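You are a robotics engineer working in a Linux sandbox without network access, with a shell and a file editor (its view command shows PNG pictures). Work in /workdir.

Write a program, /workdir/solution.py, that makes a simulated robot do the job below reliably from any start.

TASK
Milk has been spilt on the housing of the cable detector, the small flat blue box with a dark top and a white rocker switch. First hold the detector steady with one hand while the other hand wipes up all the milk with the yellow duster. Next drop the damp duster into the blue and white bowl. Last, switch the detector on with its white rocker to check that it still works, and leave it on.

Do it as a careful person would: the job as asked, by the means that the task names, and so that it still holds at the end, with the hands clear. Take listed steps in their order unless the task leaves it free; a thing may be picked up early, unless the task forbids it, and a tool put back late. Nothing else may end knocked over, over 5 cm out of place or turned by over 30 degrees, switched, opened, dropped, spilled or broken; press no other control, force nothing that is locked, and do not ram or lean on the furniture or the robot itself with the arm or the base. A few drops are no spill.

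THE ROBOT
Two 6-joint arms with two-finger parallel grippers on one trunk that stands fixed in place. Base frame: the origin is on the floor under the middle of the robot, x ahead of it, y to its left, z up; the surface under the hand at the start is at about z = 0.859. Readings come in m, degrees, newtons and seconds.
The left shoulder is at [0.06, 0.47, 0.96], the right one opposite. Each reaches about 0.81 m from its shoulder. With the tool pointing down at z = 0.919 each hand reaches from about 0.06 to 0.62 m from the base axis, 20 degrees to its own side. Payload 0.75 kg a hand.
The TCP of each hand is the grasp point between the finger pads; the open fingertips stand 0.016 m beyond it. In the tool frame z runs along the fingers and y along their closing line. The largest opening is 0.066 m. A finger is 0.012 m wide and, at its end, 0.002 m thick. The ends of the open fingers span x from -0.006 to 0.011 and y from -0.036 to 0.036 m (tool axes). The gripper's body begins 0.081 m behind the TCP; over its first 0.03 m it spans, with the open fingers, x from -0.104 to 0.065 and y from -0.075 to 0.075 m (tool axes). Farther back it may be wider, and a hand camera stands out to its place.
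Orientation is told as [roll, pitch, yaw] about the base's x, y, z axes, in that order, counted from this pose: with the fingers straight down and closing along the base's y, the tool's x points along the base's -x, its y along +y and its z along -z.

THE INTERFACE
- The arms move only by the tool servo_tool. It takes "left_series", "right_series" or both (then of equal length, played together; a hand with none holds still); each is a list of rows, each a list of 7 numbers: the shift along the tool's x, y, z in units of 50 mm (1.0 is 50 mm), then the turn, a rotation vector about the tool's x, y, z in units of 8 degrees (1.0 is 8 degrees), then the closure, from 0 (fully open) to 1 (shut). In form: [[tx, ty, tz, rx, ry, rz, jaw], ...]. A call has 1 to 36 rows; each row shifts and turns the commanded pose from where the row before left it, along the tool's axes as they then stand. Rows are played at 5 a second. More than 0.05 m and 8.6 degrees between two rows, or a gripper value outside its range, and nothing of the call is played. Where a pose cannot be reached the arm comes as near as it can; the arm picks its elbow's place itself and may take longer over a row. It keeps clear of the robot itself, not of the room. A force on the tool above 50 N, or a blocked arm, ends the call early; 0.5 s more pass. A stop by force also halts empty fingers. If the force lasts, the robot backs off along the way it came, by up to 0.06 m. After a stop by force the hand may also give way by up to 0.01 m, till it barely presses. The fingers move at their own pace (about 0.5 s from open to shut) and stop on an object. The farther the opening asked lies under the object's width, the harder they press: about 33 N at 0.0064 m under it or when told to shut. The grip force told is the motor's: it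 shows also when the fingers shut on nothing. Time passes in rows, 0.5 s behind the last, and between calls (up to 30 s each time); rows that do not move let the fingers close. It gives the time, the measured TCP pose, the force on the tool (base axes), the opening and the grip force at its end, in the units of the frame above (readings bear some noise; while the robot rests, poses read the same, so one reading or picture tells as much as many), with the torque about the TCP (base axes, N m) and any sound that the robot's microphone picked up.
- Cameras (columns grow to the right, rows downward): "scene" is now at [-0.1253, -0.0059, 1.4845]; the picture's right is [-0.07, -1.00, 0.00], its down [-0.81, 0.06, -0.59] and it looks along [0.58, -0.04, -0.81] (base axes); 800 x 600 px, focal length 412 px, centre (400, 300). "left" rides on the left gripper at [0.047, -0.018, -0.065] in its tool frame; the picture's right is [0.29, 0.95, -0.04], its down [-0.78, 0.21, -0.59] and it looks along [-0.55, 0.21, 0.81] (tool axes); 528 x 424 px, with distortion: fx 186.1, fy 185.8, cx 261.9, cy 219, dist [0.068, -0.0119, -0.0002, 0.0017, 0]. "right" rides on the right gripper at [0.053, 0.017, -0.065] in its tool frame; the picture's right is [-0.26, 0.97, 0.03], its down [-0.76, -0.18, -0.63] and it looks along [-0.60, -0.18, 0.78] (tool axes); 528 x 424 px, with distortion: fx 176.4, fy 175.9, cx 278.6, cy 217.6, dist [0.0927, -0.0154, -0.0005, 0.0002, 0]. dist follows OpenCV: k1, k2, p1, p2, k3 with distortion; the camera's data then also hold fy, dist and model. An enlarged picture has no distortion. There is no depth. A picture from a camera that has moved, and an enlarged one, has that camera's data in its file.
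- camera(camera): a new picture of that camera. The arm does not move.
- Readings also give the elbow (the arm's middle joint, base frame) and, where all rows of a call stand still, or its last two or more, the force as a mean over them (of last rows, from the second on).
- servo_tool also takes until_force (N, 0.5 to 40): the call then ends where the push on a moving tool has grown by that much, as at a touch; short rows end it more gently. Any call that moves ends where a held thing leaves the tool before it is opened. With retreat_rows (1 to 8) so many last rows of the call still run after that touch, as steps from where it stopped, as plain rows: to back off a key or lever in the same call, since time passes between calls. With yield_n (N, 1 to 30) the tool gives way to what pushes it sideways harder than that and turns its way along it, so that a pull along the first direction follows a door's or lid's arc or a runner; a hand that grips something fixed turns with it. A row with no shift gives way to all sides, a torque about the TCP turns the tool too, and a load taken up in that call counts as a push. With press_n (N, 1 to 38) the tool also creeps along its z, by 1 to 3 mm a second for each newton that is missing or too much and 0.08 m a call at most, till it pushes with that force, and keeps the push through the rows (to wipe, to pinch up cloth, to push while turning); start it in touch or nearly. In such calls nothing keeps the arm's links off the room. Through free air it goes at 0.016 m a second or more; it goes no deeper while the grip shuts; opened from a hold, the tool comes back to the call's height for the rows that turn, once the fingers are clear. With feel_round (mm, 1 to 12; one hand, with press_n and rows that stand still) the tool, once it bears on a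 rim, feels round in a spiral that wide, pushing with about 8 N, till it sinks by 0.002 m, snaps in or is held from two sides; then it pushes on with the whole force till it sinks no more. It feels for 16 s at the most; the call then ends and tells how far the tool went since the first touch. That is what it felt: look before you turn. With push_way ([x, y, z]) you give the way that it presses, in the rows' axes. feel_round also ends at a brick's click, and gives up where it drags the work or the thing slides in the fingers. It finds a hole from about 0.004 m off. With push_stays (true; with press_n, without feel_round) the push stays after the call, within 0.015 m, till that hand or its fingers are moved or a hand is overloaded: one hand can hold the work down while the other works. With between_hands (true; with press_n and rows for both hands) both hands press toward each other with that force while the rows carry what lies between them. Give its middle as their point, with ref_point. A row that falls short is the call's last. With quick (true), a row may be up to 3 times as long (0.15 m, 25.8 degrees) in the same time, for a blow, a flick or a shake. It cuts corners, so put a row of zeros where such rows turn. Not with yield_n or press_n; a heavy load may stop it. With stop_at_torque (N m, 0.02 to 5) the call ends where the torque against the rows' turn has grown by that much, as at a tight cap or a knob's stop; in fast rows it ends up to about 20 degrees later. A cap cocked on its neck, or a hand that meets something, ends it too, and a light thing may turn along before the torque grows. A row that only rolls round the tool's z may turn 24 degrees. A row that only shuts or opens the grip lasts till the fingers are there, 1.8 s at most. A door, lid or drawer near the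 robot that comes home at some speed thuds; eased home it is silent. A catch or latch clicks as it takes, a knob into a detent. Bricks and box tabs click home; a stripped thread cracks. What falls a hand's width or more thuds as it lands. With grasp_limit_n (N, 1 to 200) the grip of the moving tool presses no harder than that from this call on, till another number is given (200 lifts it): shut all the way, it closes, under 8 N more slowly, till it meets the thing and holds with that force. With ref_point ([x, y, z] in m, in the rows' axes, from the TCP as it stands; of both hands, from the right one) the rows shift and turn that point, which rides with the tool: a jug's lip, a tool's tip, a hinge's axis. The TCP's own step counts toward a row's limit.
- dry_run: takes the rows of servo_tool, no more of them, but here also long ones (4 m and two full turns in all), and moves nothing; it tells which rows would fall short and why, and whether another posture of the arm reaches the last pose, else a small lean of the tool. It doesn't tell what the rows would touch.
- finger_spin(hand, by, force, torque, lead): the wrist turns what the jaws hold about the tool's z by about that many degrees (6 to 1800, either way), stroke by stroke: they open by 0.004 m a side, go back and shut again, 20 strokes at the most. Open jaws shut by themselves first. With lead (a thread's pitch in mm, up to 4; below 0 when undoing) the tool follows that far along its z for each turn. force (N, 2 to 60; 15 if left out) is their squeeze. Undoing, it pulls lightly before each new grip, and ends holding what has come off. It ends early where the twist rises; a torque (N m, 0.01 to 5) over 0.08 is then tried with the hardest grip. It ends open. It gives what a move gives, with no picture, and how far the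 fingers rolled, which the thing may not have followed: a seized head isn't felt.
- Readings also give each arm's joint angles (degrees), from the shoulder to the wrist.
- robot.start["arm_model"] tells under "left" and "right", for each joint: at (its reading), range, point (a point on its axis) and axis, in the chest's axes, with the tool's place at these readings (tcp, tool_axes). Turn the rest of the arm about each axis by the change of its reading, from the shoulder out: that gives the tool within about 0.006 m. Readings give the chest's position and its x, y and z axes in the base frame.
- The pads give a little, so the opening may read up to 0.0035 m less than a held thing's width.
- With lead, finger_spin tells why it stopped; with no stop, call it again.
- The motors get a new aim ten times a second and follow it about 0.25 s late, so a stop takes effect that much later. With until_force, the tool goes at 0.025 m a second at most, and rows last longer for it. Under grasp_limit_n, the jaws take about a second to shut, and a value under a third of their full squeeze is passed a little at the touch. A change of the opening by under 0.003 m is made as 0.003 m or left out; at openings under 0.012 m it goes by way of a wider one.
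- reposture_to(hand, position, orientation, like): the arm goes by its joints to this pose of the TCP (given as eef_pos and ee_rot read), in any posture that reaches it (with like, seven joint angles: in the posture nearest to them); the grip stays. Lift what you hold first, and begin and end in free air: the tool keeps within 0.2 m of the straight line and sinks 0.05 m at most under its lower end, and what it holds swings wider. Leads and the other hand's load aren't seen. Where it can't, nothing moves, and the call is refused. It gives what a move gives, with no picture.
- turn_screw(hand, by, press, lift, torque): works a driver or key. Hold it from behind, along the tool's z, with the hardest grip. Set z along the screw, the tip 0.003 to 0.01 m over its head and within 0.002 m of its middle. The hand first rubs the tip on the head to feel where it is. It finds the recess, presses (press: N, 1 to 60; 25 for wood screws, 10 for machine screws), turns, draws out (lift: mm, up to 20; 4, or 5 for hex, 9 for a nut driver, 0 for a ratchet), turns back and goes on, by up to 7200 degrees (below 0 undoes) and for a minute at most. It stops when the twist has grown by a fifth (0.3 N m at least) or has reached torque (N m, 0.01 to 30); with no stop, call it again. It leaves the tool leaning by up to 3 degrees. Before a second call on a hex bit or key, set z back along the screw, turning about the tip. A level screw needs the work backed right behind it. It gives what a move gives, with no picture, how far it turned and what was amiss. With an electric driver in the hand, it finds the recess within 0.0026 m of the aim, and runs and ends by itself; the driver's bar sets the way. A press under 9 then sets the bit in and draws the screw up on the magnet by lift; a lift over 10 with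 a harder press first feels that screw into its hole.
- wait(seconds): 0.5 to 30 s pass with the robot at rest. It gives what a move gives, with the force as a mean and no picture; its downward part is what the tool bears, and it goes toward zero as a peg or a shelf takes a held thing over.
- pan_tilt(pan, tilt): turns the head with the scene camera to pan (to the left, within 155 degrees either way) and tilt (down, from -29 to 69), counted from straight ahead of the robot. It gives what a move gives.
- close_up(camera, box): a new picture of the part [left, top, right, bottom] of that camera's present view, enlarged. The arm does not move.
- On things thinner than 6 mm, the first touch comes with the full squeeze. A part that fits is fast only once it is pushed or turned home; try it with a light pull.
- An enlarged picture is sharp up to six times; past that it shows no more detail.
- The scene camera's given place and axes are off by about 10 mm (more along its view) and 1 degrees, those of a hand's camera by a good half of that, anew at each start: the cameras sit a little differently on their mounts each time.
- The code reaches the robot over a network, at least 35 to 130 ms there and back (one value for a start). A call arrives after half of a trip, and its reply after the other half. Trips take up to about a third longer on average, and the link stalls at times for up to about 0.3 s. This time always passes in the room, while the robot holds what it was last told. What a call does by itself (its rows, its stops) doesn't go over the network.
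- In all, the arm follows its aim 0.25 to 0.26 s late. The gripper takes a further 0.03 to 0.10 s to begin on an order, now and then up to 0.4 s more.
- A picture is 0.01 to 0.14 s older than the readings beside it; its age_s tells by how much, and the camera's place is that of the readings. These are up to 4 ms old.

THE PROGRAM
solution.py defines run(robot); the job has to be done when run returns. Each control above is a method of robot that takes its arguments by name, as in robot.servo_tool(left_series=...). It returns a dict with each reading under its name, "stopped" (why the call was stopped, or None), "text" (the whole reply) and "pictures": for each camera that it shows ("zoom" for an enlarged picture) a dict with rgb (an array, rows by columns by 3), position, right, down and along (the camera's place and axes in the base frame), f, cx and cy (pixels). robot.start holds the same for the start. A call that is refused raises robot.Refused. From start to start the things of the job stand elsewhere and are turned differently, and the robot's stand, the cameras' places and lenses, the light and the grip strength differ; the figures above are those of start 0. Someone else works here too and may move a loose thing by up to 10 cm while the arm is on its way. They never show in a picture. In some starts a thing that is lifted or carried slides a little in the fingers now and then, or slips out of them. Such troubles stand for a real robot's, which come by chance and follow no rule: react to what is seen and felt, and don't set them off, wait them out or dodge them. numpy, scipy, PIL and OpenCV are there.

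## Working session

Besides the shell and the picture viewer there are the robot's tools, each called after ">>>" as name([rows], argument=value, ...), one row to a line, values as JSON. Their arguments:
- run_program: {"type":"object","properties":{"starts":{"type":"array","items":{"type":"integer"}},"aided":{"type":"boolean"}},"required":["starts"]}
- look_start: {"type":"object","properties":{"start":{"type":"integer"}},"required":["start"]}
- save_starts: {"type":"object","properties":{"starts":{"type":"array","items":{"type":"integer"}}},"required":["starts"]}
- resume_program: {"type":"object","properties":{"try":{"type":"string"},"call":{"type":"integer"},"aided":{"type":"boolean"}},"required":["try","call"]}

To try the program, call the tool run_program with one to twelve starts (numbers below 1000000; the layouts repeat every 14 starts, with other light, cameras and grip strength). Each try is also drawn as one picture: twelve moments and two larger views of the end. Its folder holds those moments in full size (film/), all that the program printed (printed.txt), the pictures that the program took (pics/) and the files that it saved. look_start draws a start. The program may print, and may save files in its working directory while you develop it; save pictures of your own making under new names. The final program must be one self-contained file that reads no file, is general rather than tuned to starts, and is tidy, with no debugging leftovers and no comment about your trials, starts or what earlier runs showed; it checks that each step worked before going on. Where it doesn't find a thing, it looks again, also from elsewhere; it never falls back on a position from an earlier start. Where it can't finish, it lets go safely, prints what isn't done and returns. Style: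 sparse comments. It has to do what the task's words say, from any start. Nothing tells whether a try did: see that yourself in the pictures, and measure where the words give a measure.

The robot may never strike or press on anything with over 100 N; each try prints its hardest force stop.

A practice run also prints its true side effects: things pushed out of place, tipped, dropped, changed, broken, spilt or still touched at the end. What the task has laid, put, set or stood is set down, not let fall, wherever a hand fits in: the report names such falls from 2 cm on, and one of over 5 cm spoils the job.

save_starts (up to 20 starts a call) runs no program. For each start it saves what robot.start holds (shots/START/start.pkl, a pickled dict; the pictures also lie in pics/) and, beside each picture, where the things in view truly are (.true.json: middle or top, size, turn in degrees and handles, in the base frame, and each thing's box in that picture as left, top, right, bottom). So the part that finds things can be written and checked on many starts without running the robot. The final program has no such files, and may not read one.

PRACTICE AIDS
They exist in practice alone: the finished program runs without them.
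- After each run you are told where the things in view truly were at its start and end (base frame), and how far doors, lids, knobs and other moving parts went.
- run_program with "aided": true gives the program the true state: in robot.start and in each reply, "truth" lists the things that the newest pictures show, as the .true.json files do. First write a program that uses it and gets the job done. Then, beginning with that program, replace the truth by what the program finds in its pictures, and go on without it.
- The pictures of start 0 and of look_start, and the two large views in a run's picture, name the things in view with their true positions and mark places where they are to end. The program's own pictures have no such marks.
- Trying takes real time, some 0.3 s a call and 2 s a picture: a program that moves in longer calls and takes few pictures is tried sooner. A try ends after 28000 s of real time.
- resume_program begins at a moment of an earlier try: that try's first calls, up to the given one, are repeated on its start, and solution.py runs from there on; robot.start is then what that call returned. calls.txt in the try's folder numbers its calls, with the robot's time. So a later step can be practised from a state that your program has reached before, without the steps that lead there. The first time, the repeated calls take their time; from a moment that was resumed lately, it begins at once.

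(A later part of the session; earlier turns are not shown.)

View /workdir/dev/v.png

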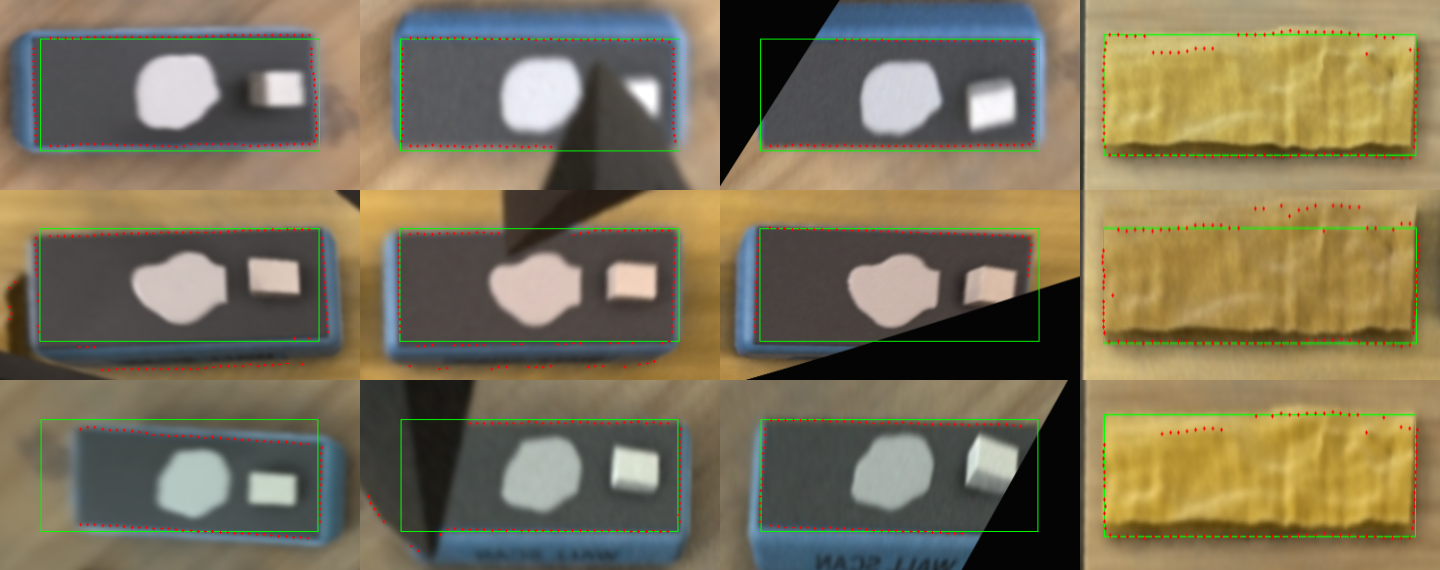

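```bash
cd /workdir && ls -la . src dev runs && cat src/a_vision.py
```

```text
.:
total 36
drwxr-xr-x  8 agent agent 4096 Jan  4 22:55 .
drwxr-xr-x 22 root  root  4096 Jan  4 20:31 ..
drwxr-xr-x  2 agent agent 4096 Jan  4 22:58 dev
drwxr-xr-x  2 agent agent 4096 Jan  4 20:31 pics
drwxr-xr-x 14 agent agent 4096 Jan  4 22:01 runs
drwxr-xr-x 82 agent agent 4096 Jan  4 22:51 shots
-rw-r--r--  1 agent agent 3879 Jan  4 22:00 solution.py
drwxr-xr-x  2 agent agent 4096 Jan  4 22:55 src
drwxr-xr-x  3 agent agent 4096 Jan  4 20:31 start0

dev:
total 10020
drwxr-xr-x 2 agent agent    4096 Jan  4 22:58 .
drwxr-xr-x 8 agent agent    4096 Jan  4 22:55 ..
-rw-r--r-- 1 agent agent     898 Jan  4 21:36 c1.py
-rw-r--r-- 1 agent agent    1319 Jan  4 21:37 c2.py
-rw-r--r-- 1 agent agent    3814 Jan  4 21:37 c3.py
-rw-r--r-- 1 agent agent     958 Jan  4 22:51 c4.py
-rw-r--r-- 1 agent agent    1442 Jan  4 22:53 c5.py
-rw-r--r-- 1 agent agent    1747 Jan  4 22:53 c6.py
-rw-r--r-- 1 agent agent    1289 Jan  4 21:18 e1.py
-rw-r--r-- 1 agent agent     990 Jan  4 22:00 e2.py
-rw-r--r-- 1 agent agent    1557 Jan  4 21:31 e3.py
-rw-r--r-- 1 agent agent    1272 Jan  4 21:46 e4.py
-rwxr-xr-x 1 agent agent     174 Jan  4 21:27 last.sh
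-rw-r--r-- 1 agent agent    2889 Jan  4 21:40 lib0.py
-rw-r--r-- 1 agent agent 2974239 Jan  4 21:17 m0.png
-rw-r--r-- 1 agent agent 3080309 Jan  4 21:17 m12.png
-rw-r--r-- 1 agent agent 3099298 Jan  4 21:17 m6.png
-rw-r--r-- 1 agent agent     644 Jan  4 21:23 mo.py
-rw-r--r-- 1 agent agent     641 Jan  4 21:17 mont.py
-rw-r--r-- 1 agent agent   47743 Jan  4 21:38 reg0.pkl
-rw-r--r-- 1 agent agent   47675 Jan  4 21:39 reg5.pkl
-rw-r--r-- 1 agent agent   47722 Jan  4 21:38 reg7.pkl
-rw-r--r-- 1 agent agent    1122 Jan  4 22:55 t1.py
-rw-r--r-- 1 agent agent    1140 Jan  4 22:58 t2.py
-rw-r--r-- 1 agent agent     828 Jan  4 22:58 t3.py
-rw-r--r-- 1 agent agent  865407 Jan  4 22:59 v.png
-rw-r--r-- 1 agent agent     536 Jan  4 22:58 viz.py

runs:
total 56
drwxr-xr-x 14 agent agent 4096 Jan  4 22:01 .
drwxr-xr-x  8 agent agent 4096 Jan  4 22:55 ..
drwxr-xr-x  4 agent agent 4096 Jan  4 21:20 002_start0
drwxr-xr-x  4 agent agent 4096 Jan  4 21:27 003_start0
drwxr-xr-x  4 agent agent 4096 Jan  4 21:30 004_start0
drwxr-xr-x  4 agent agent 4096 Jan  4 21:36 005_start0
drwxr-xr-x  4 agent agent 4096 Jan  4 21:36 005_start5
drwxr-xr-x  4 agent agent 4096 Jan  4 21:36 005_start7
drwxr-xr-x  4 agent agent 4096 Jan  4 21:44 006_start0
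drwxr-xr-x  4 agent agent 4096 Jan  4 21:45 006_start14
drwxr-xr-x  4 agent agent 4096 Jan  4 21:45 006_start28
drwxr-xr-x  4 agent agent 4096 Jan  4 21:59 007_start14
drwxr-xr-x  4 agent agent 4096 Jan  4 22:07 008_start0
drwxr-xr-x  4 agent agent 4096 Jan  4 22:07 008_start14

src:
total 24
drwxr-xr-x 2 agent agent  4096 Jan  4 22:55 .
drwxr-xr-x 8 agent agent  4096 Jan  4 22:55 ..
-rw-r--r-- 1 agent agent 14096 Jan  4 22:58 a_vision.py
"""Wipe the milk off the cable detector, drop the duster into the bowl, switch the detector on.

Things are placed in the frame of the scene camera. Each hand ties itself to that frame
by looking at them with its own camera, and finds heights by pressing.
"""
import copy
import itertools
from dataclasses import dataclass, replace

import cv2
import numpy as np
from scipy import ndimage as ndi
from scipy.optimize import least_squares
from scipy.spatial.transform import Rotation

UP = np.array([0.0, 0.0, 1.0])
FINGERS_DOWN = np.diag([-1.0, 1.0, -1.0])
TIP = 0.016
OPENING = 0.066

# Rough sizes, to know the things by
BENCH_Z = 0.859
PLATE_Z = BENCH_Z + 0.0305
RIM_Z = BENCH_Z + 0.067
PLATE_HALF = np.array([0.070, 0.029])
DUSTER_HALF = np.array([0.130, 0.035])
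ROCKER_HALF = np.array([0.010, 0.008])


class Failed(Exception):
    pass


class Slipped(Exception):
    pass


def heading(degrees):
    return np.array([np.cos(np.radians(degrees)), np.sin(np.radians(degrees)), 0.0])


def azimuth(v):
    return np.degrees(np.arctan2(v[1], v[0]))


def turn(vector):
    return Rotation.from_rotvec(vector, degrees=True).as_matrix()


def turn_of(matrix):
    return Rotation.from_matrix(matrix).as_rotvec(degrees=True)


def at_height(point, z):
    return np.array([point[0], point[1], z])


def length(v):
    return np.linalg.norm(v, axis=-1)


def ramp(x, zero, one):
    return np.clip((x - zero) / (one - zero), 0, 1).astype(np.float32)


@dataclass
class Patch:
    """A level rectangle."""
    centre: np.ndarray
    yaw: float
    half: np.ndarray

    @property
    def axes(self):
        return np.array([heading(self.yaw), heading(self.yaw + 90)])

    def point(self, uv):
        return self.centre + np.asarray(uv) @ self.axes

    def local(self, points):
        return (points - self.centre) @ self.axes.T

    def distance(self, points):
        out = np.abs(self.local(points)) - self.half
        return length(np.maximum(out, 0)) + np.minimum(out.max(-1), 0)

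    def grown(self, margin):
        return replace(self, half=self.half + margin)

    def corners(self):
        return self.point(np.array([[1, 1], [1, -1], [-1, -1], [-1, 1]]) * self.half)

    def grid(self, step):
        u, v = (np.arange(-n, n + 1) * step for n in np.round(self.half / step))
        return self.point(np.dstack(np.meshgrid(u, v, indexing="ij")))


def square(centre, half):
    return Patch(centre, 0.0, np.array([half, half]))


WORK_AREA = Patch(np.array([0.53, 0.0, BENCH_Z]), 0.0, np.array([0.42, 0.48]))


class View:
    """A picture and the place it was taken from."""

    def __init__(self, picture):
        self.rgb = np.asarray(picture["rgb"])
        self.position = np.array(picture["position"], float)
        u, _, vt = np.linalg.svd([picture["right"], picture["down"], picture["along"]])
        self.axes = u @ vt
        self.focal = np.array([picture["f"], picture.get("fy") or picture["f"]])
        self.middle = np.array([picture["cx"], picture["cy"]])
        self.dist = np.zeros(5) if picture.get("dist") is None else picture["dist"]

    def moved(self, pivot, shift, rotation):
        view = copy.copy(self)
        view.position = pivot + rotation @ (self.position - pivot) + shift
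        view.axes = self.axes @ rotation.T
        return view

    def project(self, points):
        c = (points - self.position) @ self.axes.T
        depth = np.maximum(c[..., 2], 0.42 * length(c))
        x, y = c[..., 0] / depth, c[..., 1] / depth
        k1, k2, p1, p2, k3 = self.dist
        r = x * x + y * y
        gain = 1 + r * (k1 + r * (k2 + r * k3))
        bent = [x * gain + 2 * p1 * x * y + p2 * (r + 2 * x * x),
                y * gain + 2 * p2 * x * y + p1 * (r + 2 * y * y)]
        return np.stack(bent, -1) * self.focal + self.middle

    def colours(self, grid, blur=0.8):
        """Log colours at a grid of points; black where the picture ends."""
        uv = (self.project(grid) - 0.5).astype(np.float32)
        smooth = cv2.GaussianBlur(self.rgb.astype(np.float32), (0, 0), blur)
        return np.log(cv2.remap(smooth, uv[..., 0], uv[..., 1], cv2.INTER_LINEAR) + 4)

    def onto(self, points, z):
        """Slides points along their lines of sight to a height."""
        ray = points - self.position
        return self.position + ray * (z - self.position[2]) / ray[..., 2:]

    def box(self, patch):
        size = np.array(self.rgb.shape[1::-1])
        uv = np.clip(self.project(patch.corners()), 0, size)
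        half = size * np.clip((np.ptp(uv, axis=0) / size).max(), 1 / 6, 1) / 2
        middle = np.clip((uv.min(0) + uv.max(0)) / 2, half, size - half)
        return [int(round(v)) for v in (*(middle - half), *(middle + half))]


def blueness(colours):
    return colours[..., 2] - colours[..., 0]


def yellowness(colours):
    return 0.2 * colours[..., 0] + 0.8 * colours[..., 1] - colours[..., 2]


def bench_colour(colours):
    flat = colours.reshape(-1, 3)
    warm = flat[(blueness(flat) < -0.12) & (flat.max(1) > 4.0)]
    return np.median(warm if len(warm) > 50 else flat, axis=0)


def mean_over(image, mask):
    return cv2.filter2D(image, -1, (mask / mask.sum()).astype(np.float32),
                        borderType=cv2.BORDER_CONSTANT)


def largest(mask):
    labels, count = ndi.label(mask)
    return labels == 1 + np.argmax(np.bincount(labels.ravel())[1:]) if count else mask


def best_match(grid, options, score_map):
    """The score, place and option at which a score map is highest."""
    best = (-np.inf, None, None)
    for option in options:
        score = score_map(option)
        cell = np.unravel_index(score.argmax(), score.shape)
        if score[cell] > best[0]:
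            best = (score[cell], grid[cell], option)
    return best


def stencil(half, yaw, step):
    """Distances from a turned rectangle, on a grid around it."""
    shape = Patch(np.zeros(3), yaw, half)
    return shape.distance(square(shape.centre, length(half) + 0.025).grid(step))


def spot_plate(view, area, yaws, half=PLATE_HALF):
    """Roughly finds the detector's top: a dark rectangle in a blue border."""
    step = 0.002
    grid = replace(area, centre=at_height(area.centre, PLATE_Z)).grid(step)
    colours = view.colours(grid)
    light = colours.max(2) - bench_colour(colours).max()
    dark = ramp(light, -0.15, -0.4) * ramp(np.abs(blueness(colours)), 0.42, 0.25)
    dark *= colours.max(2) > 2
    blue = ramp(blueness(colours), 0.15, 0.4)

    def score_map(yaw):
        d = stencil(half, yaw, step)
        border = (d > 0.002) & (d < 0.012)
        return (mean_over(dark, (d < -0.002) & (d > -0.011)) - mean_over(dark, border)
                + np.minimum(mean_over(blue, border), 0.25))

    score, centre, yaw = best_match(grid, yaws, score_map)
    return Patch(centre, float(yaw), half), score


def spot_flat_duster(view, area, yaws):
    step = 0.004
    grid = replace(area, centre=at_height(area.centre, BENCH_Z + 0.003)).grid(step)
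    colours = view.colours(grid)
    excess = yellowness(colours) - yellowness(bench_colour(colours))
    yellow = 0.7 * ramp(excess, 0.03, 0.16) + 0.3 * ramp(excess, 0.1, 0.5)

    def score_map(yaw):
        d = stencil(DUSTER_HALF, yaw, step)
        return mean_over(yellow, d < 0) - mean_over(yellow, (d > 0.004) & (d < 0.022))

    score, centre, yaw = best_match(grid, yaws, score_map)
    return Patch(centre, float(yaw), DUSTER_HALF), score


def off_plate(view, plate):
    dark = np.percentile(view.colours(plate.grown(-0.005).grid(0.002)), 40, axis=(0, 1))
    return lambda colours: ramp((colours - dark).max(-1), 0.1, 0.5)


def off_duster(view, duster):
    cloth = np.median(yellowness(view.colours(duster.grown(-0.01).grid(0.004))))
    bench = yellowness(bench_colour(view.colours(duster.grown(0.1).grid(0.004))))
    gap = max(cloth - bench, 0.05)
    return lambda colours: ramp(yellowness(colours), cloth - 0.2 * gap, cloth - 0.9 * gap)


def edge_points(view, patch, outside, reach):
    """Points on the outline of a patch, each with the axis and sign of its side."""
    step = reach / 40
    across = np.arange(-56, 57) * step
    kernel = np.r_[np.full(16, -1 / 16), 0, np.full(14, 1 / 14), np.zeros(2)]
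    points, sides = [], []
    for axis, sign in itertools.product((0, 1), (1, -1)):
        along = np.linspace(-1, 1, 36 if axis else 16) * (patch.half[1 - axis] - 0.005)
        u, v = np.meshgrid(sign * (patch.half[axis] + across), along)
        grid = patch.point(np.dstack([v, u] if axis else [u, v]))
        colours = view.colours(grid)
        rise = ndi.correlate1d(outside(colours), kernel, axis=1, mode="nearest")
        seen = (rise.max(1) > 0.4) & (colours.max(2).min(1) > 1.5)
        points.append(grid[np.arange(len(along)), rise.argmax(1)][seen])
        sides += [(axis, sign)] * seen.sum()
    return np.vstack(points), np.array(sides, int).reshape(-1, 2)


def edge_errors(patch, points, sides):
    axis, sign = sides.T
    return sign * patch.local(points)[np.arange(len(axis)), axis] - patch.half[axis]


def outline_holds(errors, sides, tolerance):
    good = np.abs(errors) < tolerance
    return good.sum() >= 42 and min(good[sides[:, 0] == axis].sum() for axis in (0, 1)) >= 8


def fit_patch(view, guess, contrast, noise):
    """Fits place, turn and size of a rectangle to its outline; None if it doesn't fit."""
    patch, outside = guess, contrast(view, guess)

    def varied(x):
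        return Patch(guess.centre + [x[0], x[1], 0], guess.yaw + 1000 * x[2], guess.half + x[3:])

    x = np.zeros(5)
    for reach in (0.012, 0.006 + 3 * noise):
        points, sides = edge_points(view, patch, outside, reach)
        for scale in (5, 1):
            x = least_squares(
                lambda x: np.r_[edge_errors(varied(x), points, sides) / noise, x[3:] / 0.003],
                x, loss="cauchy", f_scale=scale, x_scale=0.001).x
        patch = varied(x)
    fits = outline_holds(edge_errors(patch, points, sides), sides, 2.5 * noise)
    return patch if fits and np.abs(patch.half / guess.half - 1).max() < 0.15 else None


def fit_view(view, patch, seen, contrast, noise, pivot, slack):
    """The shift and turn about pivot that lay a view's outline on a known patch, or None."""
    spin = UP * (patch.yaw - seen.yaw)
    x = np.r_[patch.centre - pivot - turn(spin) @ (seen.centre - pivot), spin]
    prior = np.r_[[0.04] * 3, [slack] * 3]
    outside = contrast(view, seen)
    for reach in (0.012 + 6 * noise, 0.008 + 3 * noise, 0.005 + 3 * noise):
        placed = view.moved(pivot, x[:3], turn(x[3:]))
        points, sides = edge_points(placed, patch, outside, reach)
        rays = (points - placed.position) @ placed.axes.T

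        def errors(x):
            tried = view.moved(pivot, x[:3], turn(x[3:]))
            hits = tried.onto(tried.position + rays @ tried.axes, patch.centre[2])
            return edge_errors(patch, hits, sides)

        for scale in (6, 1):
            x = least_squares(lambda x: np.r_[errors(x) / noise, scale * x / prior], x,
                              loss="cauchy", f_scale=scale, x_scale=prior).x
    fits = outline_holds(errors(x), sides, 2.5 * noise)
    return (x[:3], turn(x[3:])) if fits and length(x[3:]) < 14 else None


def find_plate(view, area):
    guess, score = spot_plate(view, area, range(0, 180, 5))
    return fit_patch(view, guess, off_plate, 0.0005) if score > 0.8 else None


def white_on_plate(view, plate, level):
    grid = plate.grown(-0.003).grid(0.0005)
    light = view.colours(grid, 1.2).mean(2)
    return grid, ndi.binary_opening(light > np.percentile(light, 40) + level, iterations=2)


def find_rocker(view, plate):
    """The plate, turned so that its first axis points at the rocker, and the rocker's place on it."""
    grid, white = white_on_plate(view, plate, 0.45)
    labels, count = ndi.label(white)
    found = []
    for label in range(1, count + 1):
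        blob = grid[labels == label]
        place = plate.local(view.onto(blob.mean(0), PLATE_Z + 0.004))
        if 800 < len(blob) < 3200 and abs(place[0]) > 0.45 * plate.half[0]:
            found.append(place)
    if not found:
        return None
    place = max(found, key=lambda p: abs(p[0]))
    return (plate, place) if place[0] > 0 else (replace(plate, yaw=plate.yaw + 180), -place)


def find_bowl(view, area):
    """The middle of the rim and its radius: a white disc with blue under its near side."""
    step = 0.002
    grid = replace(area, centre=at_height(area.centre, RIM_Z)).grid(step)
    colours = view.colours(grid)
    bench = bench_colour(colours)
    blue = ramp(blueness(colours), 0.15, 0.45)
    white = ramp(colours.min(2) - bench.min(), 0, 0.25)
    white *= ramp(blueness(colours) - blueness(bench), 0.03, 0.15) * (1 - blue)
    offsets = square(np.zeros(3), 0.11).grid(step)

    def score_map(radius):
        d = length(offsets) - radius
        ring = (d > 0) & (d < 0.012)
        return (0.5 * mean_over(white, d < 0) + 0.5 * mean_over(white, (d < 0) & (d > -0.012))
                - mean_over(white, ring) + mean_over(blue, ring & (offsets[..., 0] < -radius / 2)))

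    score, centre, radius = best_match(grid, np.arange(0.058, 0.096, 0.002), score_map)
    return square(centre, radius) if score > 1.0 else None


def finger_corner(brightest, near, way):
    """The pixel where a dark fingertip ends, or None if its background is dark too."""
    origin = np.round(near).astype(int) - 55
    if origin.min() < 0:
        return None
    window = brightest[origin[1]:origin[1] + 111, origin[0]:origin[0] + 111]
    window = cv2.GaussianBlur(window.astype(np.float32), (0, 0), 0.8)
    low, high = np.percentile(window, [3, 70])
    finger = largest(ndi.binary_opening(window < low + 0.4 * (high - low)))
    if high < low + 25 or not finger.any():
        return None
    pixels = np.argwhere(finger)[:, ::-1]
    corner = pixels[pixels @ way > (pixels @ way).max() - 1].mean(0)
    wedge = [(length(pixels - corner) < r).sum() / (np.pi * r * r) for r in (7, 14)]
    if np.abs(corner - 55).max() > 44 or min(wedge) < 0.18 or max(wedge) > 0.45:
        return None
    return corner + origin + 0.5 + way
```

```bash
cd /workdir && cat dev/lib0.py && cat dev/c3.py && cat dev/c6.py && cat dev/last.sh dev/mo.py
```

```text
import pickle
import numpy as np, cv2
from scipy.spatial.transform import Rotation as Rot
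R0=np.diag([-1.,1.,-1.])
def rot_of(rpy): return Rot.from_euler('xyz',rpy,degrees=True).as_matrix()@R0
def rpy_of(R): return Rot.from_matrix(R@R0).as_euler('xyz',degrees=True)
def pose(r,h): return np.array(r[h+'_eef_pos']),rot_of(r[h+'_ee_rot'])
def project(p,P):
    P=np.atleast_2d(P)-p['position']
    A=np.array([p['right'],p['down'],p['along']])
    c=P@A.T
    x,y=c[:,0]/c[:,2],c[:,1]/c[:,2]
    if p.get('dist') is not None:
        k1,k2,p1,p2,k3=p['dist'];r2=x*x+y*y;g=1+k1*r2+k2*r2**2+k3*r2**3
        x,y=x*g+2*p1*x*y+p2*(r2+2*x*x),y*g+p1*(r2+2*y*y)+2*p2*x*y
    return np.c_[p['f']*x+p['cx'],p.get('fy',p['f'])*y+p['cy']]
def show(r,h,tag=''):
    if tag or r['stopped']: print(tag,h[0],r[h+'_eef_pos'],r[h+'_ee_rot'],'F',r[h+'_ft_force'],'w',r[h+'_gripper_width'],r[h+'_finger_force'],r['stopped'] or '')
def rows_between(p,R,p2,R2,jaw,step=.03,turn=6.):
    rv=Rot.from_matrix(R.T@R2).as_rotvec()
    n=int(max(1,np.ceil(np.linalg.norm(p2-p)/step),np.ceil(np.degrees(np.linalg.norm(rv))/turn)))
    out=[];Rc=R
    for i in range(n):
        out.append([*(Rc.T@(p2-p)/n/.05),*(np.degrees(rv)/n/8),jaw])
        Rc=Rc@Rot.from_rotvec(rv/n).as_matrix()
    return [[float(v) for v in r] for r in out]
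def thing(r,name):
    t=r['truth'];t=t['things'] if isinstance(t,dict) else t
    for o in t:
        if o['name']==name: return o
def zoom(robot,sc,P,w=134):
    u,v=project(sc,np.array(P))[0]
    return robot.close_up(camera='scene',box=[int(u-w/2),int(v-w*3/8),int(u+w/2),int(v+w*3/8)])
SH={'left':np.array([.06,.47,.96]),'right':np.array([.06,-.47,.96])}
def frame(az,tilt,spin=0):
    # fingers lean by tilt toward azimuth az; spin 0: bracket on the upper side
    return (Rot.from_euler('z',az,degrees=True)*Rot.from_euler('y',-tilt,degrees=True)*Rot.from_euler('z',spin,degrees=True)).as_matrix()@R0
class Arm:
    def __init__(s,robot,h):
        s.robot,s.h=robot,h;s.r=robot.start;s.sync();s.jaw=0 if robot.start[h+'_gripper_width']>.03 else 1
    def sync(s): s.p,s.R=pose(s.r,s.h)
    def call(s,rows,tag='',**k):
        s.r=s.robot.servo_tool(**{s.h+'_series':rows},**k);show(s.r,s.h,tag)
        ex=[l for l in s.r['text'].split('\n') if not l.startswith(('left_','right_','chest','head','time','left joints','right joints'))]
        if ex: print('   ',ex)
        return s.r
    def go(s,p,R=None,jaw=None,step=.03,tag='',still=0,**k):
        R=s.R if R is None else R
        if jaw is not None: s.jaw=jaw
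        p=np.array(p,float)
        rows=rows_between(s.p,s.R,p,R,s.jaw,step)+[[0,0,0,0,0,0,s.jaw]]*still
        r=s.call(rows,tag,**k);s.p,s.R=p,R
        if r['stopped']: s.sync()
        return r
    def wait(s,t):
        s.r=s.robot.wait(seconds=t);show(s.r,s.h,'wait');print('    err mm',np.round((pose(s.r,s.h)[0]-s.p)*1000,1))
UP=np.array([0,0,1.])
import sys;sys.path.insert(0,'dev')
from lib0 import *
from scipy.optimize import least_squares
from scipy import ndimage as ndi
def moved(p,x,piv):
    Q=Rot.from_rotvec(x[3:]).as_matrix();q=dict(p)
    q['position']=piv+Q@(p['position']-piv)+x[:3]
    for k in('right','down','along'):q[k]=Q@p[k]
    return q
def samp(p,P,img=None):
    sh=P.shape[:-1];P=P.reshape(-1,3)
    uv=project(p,P);d=P-p['position'];uv[(d@p['along'])<.5*np.linalg.norm(d,axis=1)]=-9
    uv=uv.astype(np.float32).reshape(*sh,2)
    return cv2.remap(p['rgb'] if img is None else img,uv[...,0]-.5,uv[...,1]-.5,cv2.INTER_LINEAR)
def feat(im,res):
    g=np.log(im.astype(np.float32)+8)
    return cv2.GaussianBlur(g,(0,0),1)-cv2.GaussianBlur(g,(0,0),6)
def register(ref,p,planes,piv):
    x=np.zeros(6)
    for res,rad in((.002,12),(.0015,6),(.001,4),(.001,3)):
        q=moved(p,x,piv);A=[];B=[];W=[]
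        for c,half,ok in planes:
            X,Y=np.meshgrid(np.arange(-half[0],half[0],res),np.arange(-half[1],half[1],res),indexing='ij')
            P=np.dstack([X,Y,0*X])+c
            a,b=samp(ref,P),samp(q,P);val=ndi.minimum_filter((b.max(2)>0)&ok(P),25)
            a,b=feat(a,res),feat(b,res);h=10
            for i in range(h+rad,len(a)-h-rad,8):
                for j in range(h+rad,a.shape[1]-h-rad,8):
                    if not val[i,j]:continue
                    m=cv2.matchTemplate(a[i-h-rad:i+h+rad+1,j-h-rad:j+h+rad+1],b[i-h:i+h+1,j-h:j+h+1],cv2.TM_CCOEFF_NORMED)
                    u,v=np.unravel_index(m.argmax(),m.shape)
                    if m[u,v]<.6 or min(u,v)==0 or max(u,v)==2*rad:continue
                    g=np.array([m[u+1,v]-m[u-1,v],m[u,v+1]-m[u,v-1]])/2
                    hx=(m[u+1,v+1]+m[u-1,v-1]-m[u+1,v-1]-m[u-1,v+1])/4
                    H=-np.array([[m[u+1,v]+m[u-1,v]-2*m[u,v],hx],[hx,m[u,v+1]+m[u,v-1]-2*m[u,v]]])
                    w,V=np.linalg.eigh(H)
                    if w[0]<=0:continue
                    o=np.clip(np.linalg.solve(H,g),-1,1)+[u-rad,v-rad]
                    A.append(P[i,j]+[*(o*res),0]);B.append(P[i,j]);W.append((V*np.sqrt(w/(1.05-m[u,v]))).T)
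        if len(A)<8:return x*np.nan,0,x
        A,B,W=map(np.array,(A,B,W))
        ray=(B-q['position'])@Rot.from_rotvec(x[3:]).as_matrix()
        def f(x):
            o=moved(p,x,piv)['position'];d=ray@Rot.from_rotvec(x[3:]).as_matrix().T
            hit=o+d*((A[:,2]-o[2])/d[:,2])[:,None]
            return np.r_[np.einsum('nij,nj->ni',W,(hit-A)[:,:2]/res).ravel(),x[:3]/.04,x[3:]/.25]
        for sc in((3,1,.4) if rad>6 else(.4,)):
            s=least_squares(f,x,loss='cauchy',f_scale=sc,x_scale=[.01]*3+[.05]*3);x=s.x
    n=(np.abs(s.fun[:-6].reshape(-1,2)).max(1)<.6).sum()
    return x,n,np.sqrt(np.diag(np.linalg.inv(s.jac.T@s.jac)))*.5
if __name__=='__main__':
  np.set_printoptions(precision=1,suppress=True,linewidth=150)
  for s in (0,7,5):
    d=pickle.load(open(f'runs/005_start{s}/cal.pkl','rb'))
    det=thing(d,'cable detector');z=det['foot_top_z'][0];c=np.array(det['centre'])
    ref=dict(d['wide']);ref['position']=ref['position']-np.array({0:[7.6,-1.4,0],7:[6.5,3,0],5:[18.4,17,0]}[s])/1000
    a=np.radians(det['yaw']);e=np.array([np.cos(a),np.sin(a),0]);g=np.array([-e[1],e[0],0])
    ins=lambda P,m:(abs((P-c)@e)<.07+m)&(abs((P-c)@g)<.029+m)
    planes=[(np.array([c[0]+.03,0,z+.001]),(.17,.33),lambda P:~ins(P,.02)),(c+[0,0,.0155],(.13,.13),lambda P:ins(P,.022))]
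    res=[]
    for i,(h,r,p) in enumerate(d['hand']):
        t,R=pose(r,h)
        x,n,sd=register(ref,p,planes,t);res.append((h,r,x,n,sd))
        if s==0 or i in(0,3,9,10,11,14): print(s,i,h[0],n,'dp',x[:3]*1000,'rot base',np.degrees(x[3:]),'tool',np.degrees(R.T@x[3:]),'sd',np.degrees(sd[3:]).max().round(1),np.array(r[h+'_joint angles'])[[0,1,3,4,5,6]].astype(int))
    pickle.dump(res,open(f'dev/reg{s}.pkl','wb'))
import sys,json;sys.path.insert(0,'dev')
from lib0 import *
from scipy import ndimage as ndi
from scipy.optimize import least_squares
def apex(g,uv,d):
    o=np.round(uv).astype(int)-40
    w=cv2.GaussianBlur(g[o[1]:o[1]+81,o[0]:o[0]+81],(0,0),.8)
    lo=np.percentile(w,8);hi=np.percentile(w,75)
    if hi<lo+30:return
    lab,n=ndi.label(ndi.binary_opening(w<lo+.42*(hi-lo)))
    m=lab==1+np.argmax(np.bincount(lab.ravel())[1:])
    P=np.argwhere(m)[:,::-1];s=P@d
    a=P[s>s.max()-1].mean(0)
    fr=[(np.linalg.norm(P-a,axis=1)<r).sum()/(np.pi*r*r) for r in(8,16)]
    if abs(a-40).max()>28 or not all(.18<f<.45 for f in fr):return
    return a+o+.5+d
R_={'left':[],'right':[]}
for s in range(80):
    r=pickle.load(open(f'shots/{s}/start.pkl','rb'))
    for h in R_:
        p=r['pictures'][h];t,R=pose(r,h)
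        T=t+np.array([[.011,-.034,.016],[.011,.034,.016]])@R.T
        uv=project(p,T);D=project(p,T+np.array([[1,1,0],[1,-1,0]])@R.T*.001)-uv
        g=p['rgb'].max(2).astype(np.float32)
        A=[apex(g,u,d/np.linalg.norm(d)) for u,d in zip(uv,D)]
        if any(a is None for a in A):continue
        f=least_squares(lambda x:(project(p,T+R@x)-A).ravel(),np.zeros(3))
        if abs(f.fun).max()<2.5:R_[h].append(f.x*1000)
np.set_printoptions(precision=2,suppress=True)
for h,v in R_.items():print(h,len(v),np.mean(v,0),np.median(v,0),np.std(v,0))
C=[]
for s in range(80):
    r=pickle.load(open(f'shots/{s}/start.pkl','rb'));c=[]
    for h in R_:
        p=r['pictures'][h];t,R=pose(r,h);c+=[*(R.T@(p['position']-t)*1000),*(R.T@p['along']),p['f'],*(t*100),r[h+'_ee_rot'][2]]
    C.append(c+[r['pictures']['scene']['f'],*r['pictures']['scene']['position']])
np.set_printoptions(linewidth=250);print(np.min(C,0));print(np.max(C,0))
#!/bin/bash
# last.sh cols width [sed range]
D=$(ls -d runs/*/ | tail -1); P=${D}pics
python3 dev/mo.py dev/v.png $1 $2 $(ls $P/*.png | grep -v /000_ | sed -n "${3:-1,12}p")
import sys,cv2,numpy as np
# mo.py out cols width files...
out,cols,w=sys.argv[1],int(sys.argv[2]),int(sys.argv[3])
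ims=[]
for f in sys.argv[4:]:
    im=cv2.imread(f);h=int(w*.75)
    s=min(w/im.shape[1],h/im.shape[0])
    im=cv2.resize(im,None,fx=s,fy=s,interpolation=cv2.INTER_AREA if s<1 else cv2.INTER_CUBIC)
    c=np.zeros((h,w,3),np.uint8);c[:im.shape[0],:im.shape[1]]=im[:h,:w]
    p=f.split('/');t=(p[1]+' ' if p[0]=='runs' else '')+p[-1][:-4]
    cv2.putText(c,t,(3,12),0,.4,(0,0,255),1)
    ims.append(c)
while len(ims)%cols: ims.append(ims[0]*0)
cv2.imwrite(out,np.vstack([np.hstack(ims[i:i+cols]) for i in range(0,len(ims),cols)]))
```

View /workdir/start0/pics/000_scene.png

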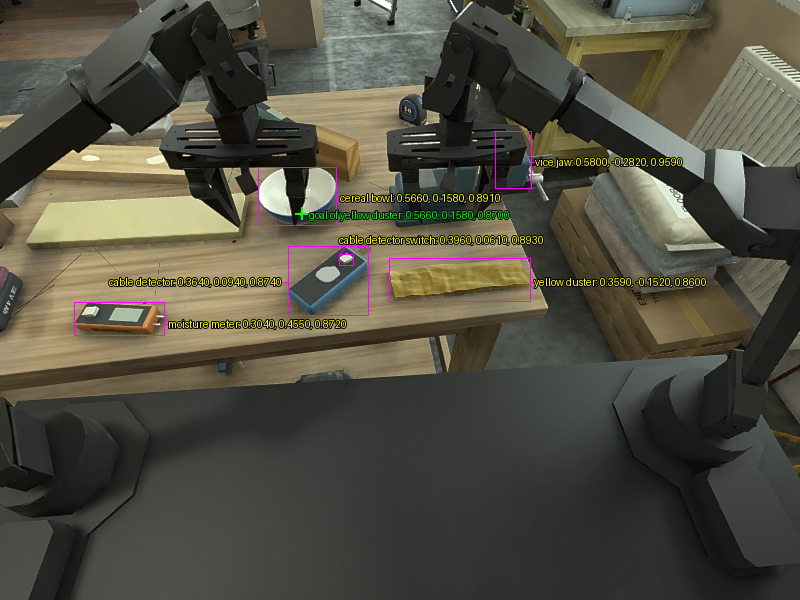

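```bash
cd /workdir && for d in runs/*/; do echo $d $(ls $d/pics/*.png | wc -l); done; cat dev/e1.py dev/e2.py dev/e3.py dev/e4.py; cat dev/t1.py; python3 - <<'E'
import json
t=json.load(open('shots/0/pics/'+[f for f in __import__('os').listdir('shots/0/pics') if 'scene.true' in f][0]))
print(json.dumps(t)[:3000])
E
```

```text
runs/002_start0/ 8
runs/003_start0/ 12
runs/004_start0/ 10
runs/005_start0/ 29
runs/005_start5/ 29
runs/005_start7/ 29
runs/006_start0/ 7
runs/006_start14/ 7
runs/006_start28/ 7
runs/007_start14/ 8
runs/008_start0/ 12
runs/008_start14/ 12
def run(robot):
    s=robot.start
    det=thing(s,'cable detector');du=thing(s,'yellow duster')
    sc=s['pictures']['scene']
    r=zoom(robot,sc,det['centre']);print(r['text']);print({k:(v.shape if k=='rgb' else v) for k,v in r['pictures']['zoom'].items()})
    r=zoom(robot,sc,du['centre'],180)
    r=zoom(robot,sc,np.array(s['left_eef_pos'])+[0,0,.06],220)
    for i in range(3):
        r=robot.servo_tool(left_series=[[0,0,0,0,0,0,0]]*2);show(r,'left','still')
    print(r['text'],r.keys())
    for i in range(3):
        r=robot.servo_tool(left_series=[[0,0,.5,0,0,0,0]]*2);show(r,'left','down50')
    for i in range(3):
        r=robot.servo_tool(left_series=[[0,0,-.5,0,0,0,0]]*2);show(r,'left','up50')
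    for i in range(6):
        r=robot.servo_tool(left_series=[[-.04,0,0,0,0,0,1]]);show(r,'left','x+2')
    for i in range(6):
        r=robot.servo_tool(left_series=[[.04,0,0,0,0,0,1]]);show(r,'left','x-2')
    r=robot.servo_tool(left_series=[[0,0,0,0,0,15/8,1]]*6);show(r,'left','roll90')
    r=zoom(robot,sc,np.array(s['left_eef_pos'])+[0,0,.06],260)
    r=robot.dry_run(left_series=[[0,0,3,0,0,0,1],[10,0,0,0,0,0,1]]);print(r)
    r=robot.pan_tilt(pan=5,tilt=50);print(r['text'],r['pictures'].keys())
    r=robot.camera(camera='left');print(r['text'],r['pictures'].keys())
def pinch(robot,A,R,jaw,force,tipx,tag):
    r=robot.camera(camera='scene');sc=r['pictures']['scene']
    c=np.array(thing(r,'yellow duster')['centre'])
    g=c-R@np.array([tipx,0,.016])
    A.go(g+UP*.04,R,jaw=jaw)
    A.go(g,step=.01)
    way=[float(v) for v in R.T@-UP]
    r=A.call([[0,0,0,0,0,0,jaw]]*10+[[0,0,0,0,0,0,1]]*3,'shut',press_n=force,push_way=way);A.jaw=1
    A.p=A.p-UP*.02
    A.go(g+UP*.06,step=.015,tag='lift')
    A.p=pose(A.r,A.h)[0]
    r=zoom(robot,sc,c+UP*.04,200)
    d=thing(r,'yellow duster');print(tag,force,'moved',np.round(np.array(d['centre'])-c,3),d['top_z'])
    if d['top_z']>c[2]+.025:
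        A.go(g+[0,.05,.16],step=.02,tag='up')
        zoom(robot,sc,A.p-UP*.05,220)
        return True
def run(robot):
    s=robot.start
    L,Rr=Arm(robot,'left'),Arm(robot,'right')
    f=8 if s['head pan, tilt'][0]==-4.1 else 18
    for roll in (9,-7,5,-3,1):
        if pinch(robot,Rr,Rot.from_euler('x',roll,degrees=True).as_matrix()@frame(4,0),0,f,0,roll):break
def run(robot):
    global show,print
    import builtins
    show=lambda *a,**k:None
    print=lambda *a,**k:None
    s=robot.start
    det=thing(s,'cable detector');du=thing(s,'yellow duster')
    L,Rr=Arm(robot,'left'),Arm(robot,'right')
    park={'left':([.25,.47,1.12],frame(0,0)),'right':([.25,-.47,1.12],frame(0,0))}
    L.go(*park['left']);Rr.go(*park['right'])
    robot.pan_tilt(pan=0,tilt=48)
    out={'start':{k:v for k,v in s.items() if k!='pictures'},'hand':[]}
    r=robot.camera(camera='scene');sc=out['scene']=r['pictures']['scene'];out['truth']=r['truth']
    out['wide']=robot.close_up(camera='scene',box=[200,140,600,440])['pictures']['zoom']
    out['det']=zoom(robot,sc,det['centre'])['pictures']['zoom']
    d=np.array(det['centre']);c=np.array(du['centre'])
    for A,sg in((L,-1),(Rr,1)):
        plan=[(d,[-.06,0,.2],0,0,0),(d,[-.05,-.06*sg,.12],50*sg,0,0),(d,[-.03,-.04*sg,.1],60*sg,15,0),(d,[0,0,.1],60*sg,32,0),(d,[0,0,.06],60*sg,45,0),(d,[0,0,.1],60*sg,32,60),(d,[0,0,.1],60*sg,32,-60),(d,[0,0,.08],95*sg,40,0),(d,[0,0,.08],30*sg,40,0)]
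        plan+=[(c,[0,.01,.08],-86,36,0),(c,[0,.1,.12],-86,25,0)] if sg<0 else [(c,[0,0,.1],0,0,0),(c,[0,0,.1],90,0,0),(c,[0,0,.1],170,0,0)]
        for b,o,az,t,sp in plan:
            A.go(b+o,frame(az,t,sp),step=.04)
            p=robot.camera(camera=A.h)['pictures'][A.h]
            out['hand'].append((A.h,{k:v for k,v in A.r.items() if k not in('pictures','truth')},p))
        A.go(A.p+[-.05,0,.1],frame(60*sg,20));A.go(*park[A.h],step=.04)
    pickle.dump(out,open('cal.pkl','wb'))
def run(robot):
    L,A=Arm(robot,'left'),Arm(robot,'right')
    r=robot.camera(camera='scene');sc=r['pictures']['scene']
    det=thing(r,'cable detector');c=np.array(det['centre'])+UP*.0155
    a=np.radians(det['yaw']);e=np.array([np.cos(a),np.sin(a),0]);f=np.array([-e[1],e[0],0])
    R=frame(55,32,80)
    tip=lambda p:p-R@np.array([0,0,.016])
    def look():
        A.go(tip(c+UP*.13+[-.0,-.13,0]),step=.02)
        r=zoom(robot,sc,c);d=thing(r,'cable detector');print(d['centre'],d['yaw'],[t['name'] for t in r['truth']])
    A.go(tip(c+UP*.13+f*.06),R)
    A.go(tip(c+UP*.05+f*.06),step=.015)
    A.go(tip(c+UP*.05-f*.04),step=.01,tag='drag')
    zoom(robot,sc,c+UP*.02,160)
    A.go(tip(c+UP*.11-f*.04),step=.01,tag='drag')
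    look()
    A.go(tip(c+UP*.13+f*.06),R)
    A.go(tip(c+UP*.03+f*.06),step=.015)
    A.go(tip(c+UP*.01+f*.03),step=.01)
    A.go(tip(c+UP*.01-f*.04),step=.01,tag='drag2')
    zoom(robot,sc,c+UP*.02,160)
    A.go(tip(c+UP*.11-f*.04),step=.01)
    look()
    A.go(tip(c+UP*.13+f*.06),R)
    A.go(tip(c+UP*.03+f*.06),step=.015)
    A.go(tip(c+UP*.005+f*.015),step=.01)
    A.go(A.p-f*.035,step=.004,tag='press',press_n=4,push_way=[float(v) for v in R.T@-UP])
    zoom(robot,sc,c+UP*.02,160)
    A.go(A.p+UP*.12,step=.01,tag='up')
    look()
import sys,json,pickle,time;sys.path.insert(0,'src');sys.path.insert(0,'dev')
from a_vision import *
from lib0 import thing
np.set_printoptions(precision=1,suppress=True,linewidth=200)
S=[]
for s in range(80):
    d=pickle.load(open(f'shots/{s}/start.pkl','rb'));d['truth']=json.load(open(f'shots/{s}/pics/000_scene.true.json'))
    v=View(d['pictures']['scene']);det,du,bo=(thing(d,n) for n in('cable detector','yellow duster','cereal bowl'))
    t=time.time()
    g,sc=spot_plate(v,WORK_AREA,range(0,180,5));e=(g.centre-det['centre'])[:2]*1000
    g2,sc2=spot_flat_duster(v,WORK_AREA,range(0,180,4));e2=(g2.centre-du['centre'])[:2]*1000-e
    f2=fit_patch(v,g2,off_duster,.0012)
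    b=find_bowl(v,WORK_AREA);e3=(b.centre-bo['centre'])[:2]*1000-e if b is not None and bo else np.zeros(2)*np.nan
    S.append([sc*100,*e,sc2*100,*e2,*e3,*(f2.half*1000 if f2 else [np.nan]*2),time.time()-t])
    if sc<.9 or abs(e).max()>35 or sc2<.6 or abs(e2).max()>15 or abs(e3).max()>18 or f2 is None: print(s,np.array(S[-1]))
S=np.array(S);print(np.nanmin(S,0),np.nanmax(S,0),np.nanmean(S,0),np.nanstd(S,0),np.isnan(S).sum(0),sep='\n')
{"time_s": 0.0, "things": [{"name": "yellow duster", "centre": [0.359, -0.152, 0.86], "corners": [[0.403, -0.279, 0.86], [0.386, -0.019, 0.86], [0.316, -0.025, 0.86], [0.333, -0.283, 0.86]], "top_z": 0.864, "own_corners": [[0.333, -0.283, 0.86], [0.333, -0.282, 0.862], [0.318, -0.027, 0.862], [0.316, -0.025, 0.86]], "lies_open": 0.53, "box": [389, 258, 530, 301]}, {"name": "cable detector", "centre": [0.364, 0.094, 0.874], "size": [0.15, 0.065, 0.03], "yaw": 135.0, "tilt": 0, "foot_top_z": [0.859, 0.889], "box": [288, 246, 368, 315]}, {"name": "cereal bowl", "centre": [0.566, 0.158, 0.891], "size": [0.16, 0.157, 0.064], "yaw": 162.0, "tilt": 0, "foot_top_z": [0.859, 0.923], "box": [258, 167, 336, 225]}, {"name": "cable detector switch", "centre": [0.396, 0.061, 0.893], "handles": [[0.397, 0.061, 0.897]], "moves": "turns", "axis": [-0.71, -0.7, 0.0], "pivot": [0.396, 0.061, 0.891], "now": -12.0, "shut_open": [-12.0, 12.0], "box": [339, 254, 353, 265]}, {"name": "vice jaw", "centre": [0.58, -0.282, 0.959], "moves": "slides", "axis": [-0.07, 1.0, 0.0], "now": 0.0, "shut_open": [0.0, 0.064], "box": [495, 131, 531, 188]}, {"name": "moisture meter", "centre": [0.304, 0.455, 0.872], "size": [0.144, 0.05, 0.026], "yaw": -98.0, "tilt": 0, "foot_top_z": [0.859, 0.885], "box": [74, 302, 164, 335]}]}
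```

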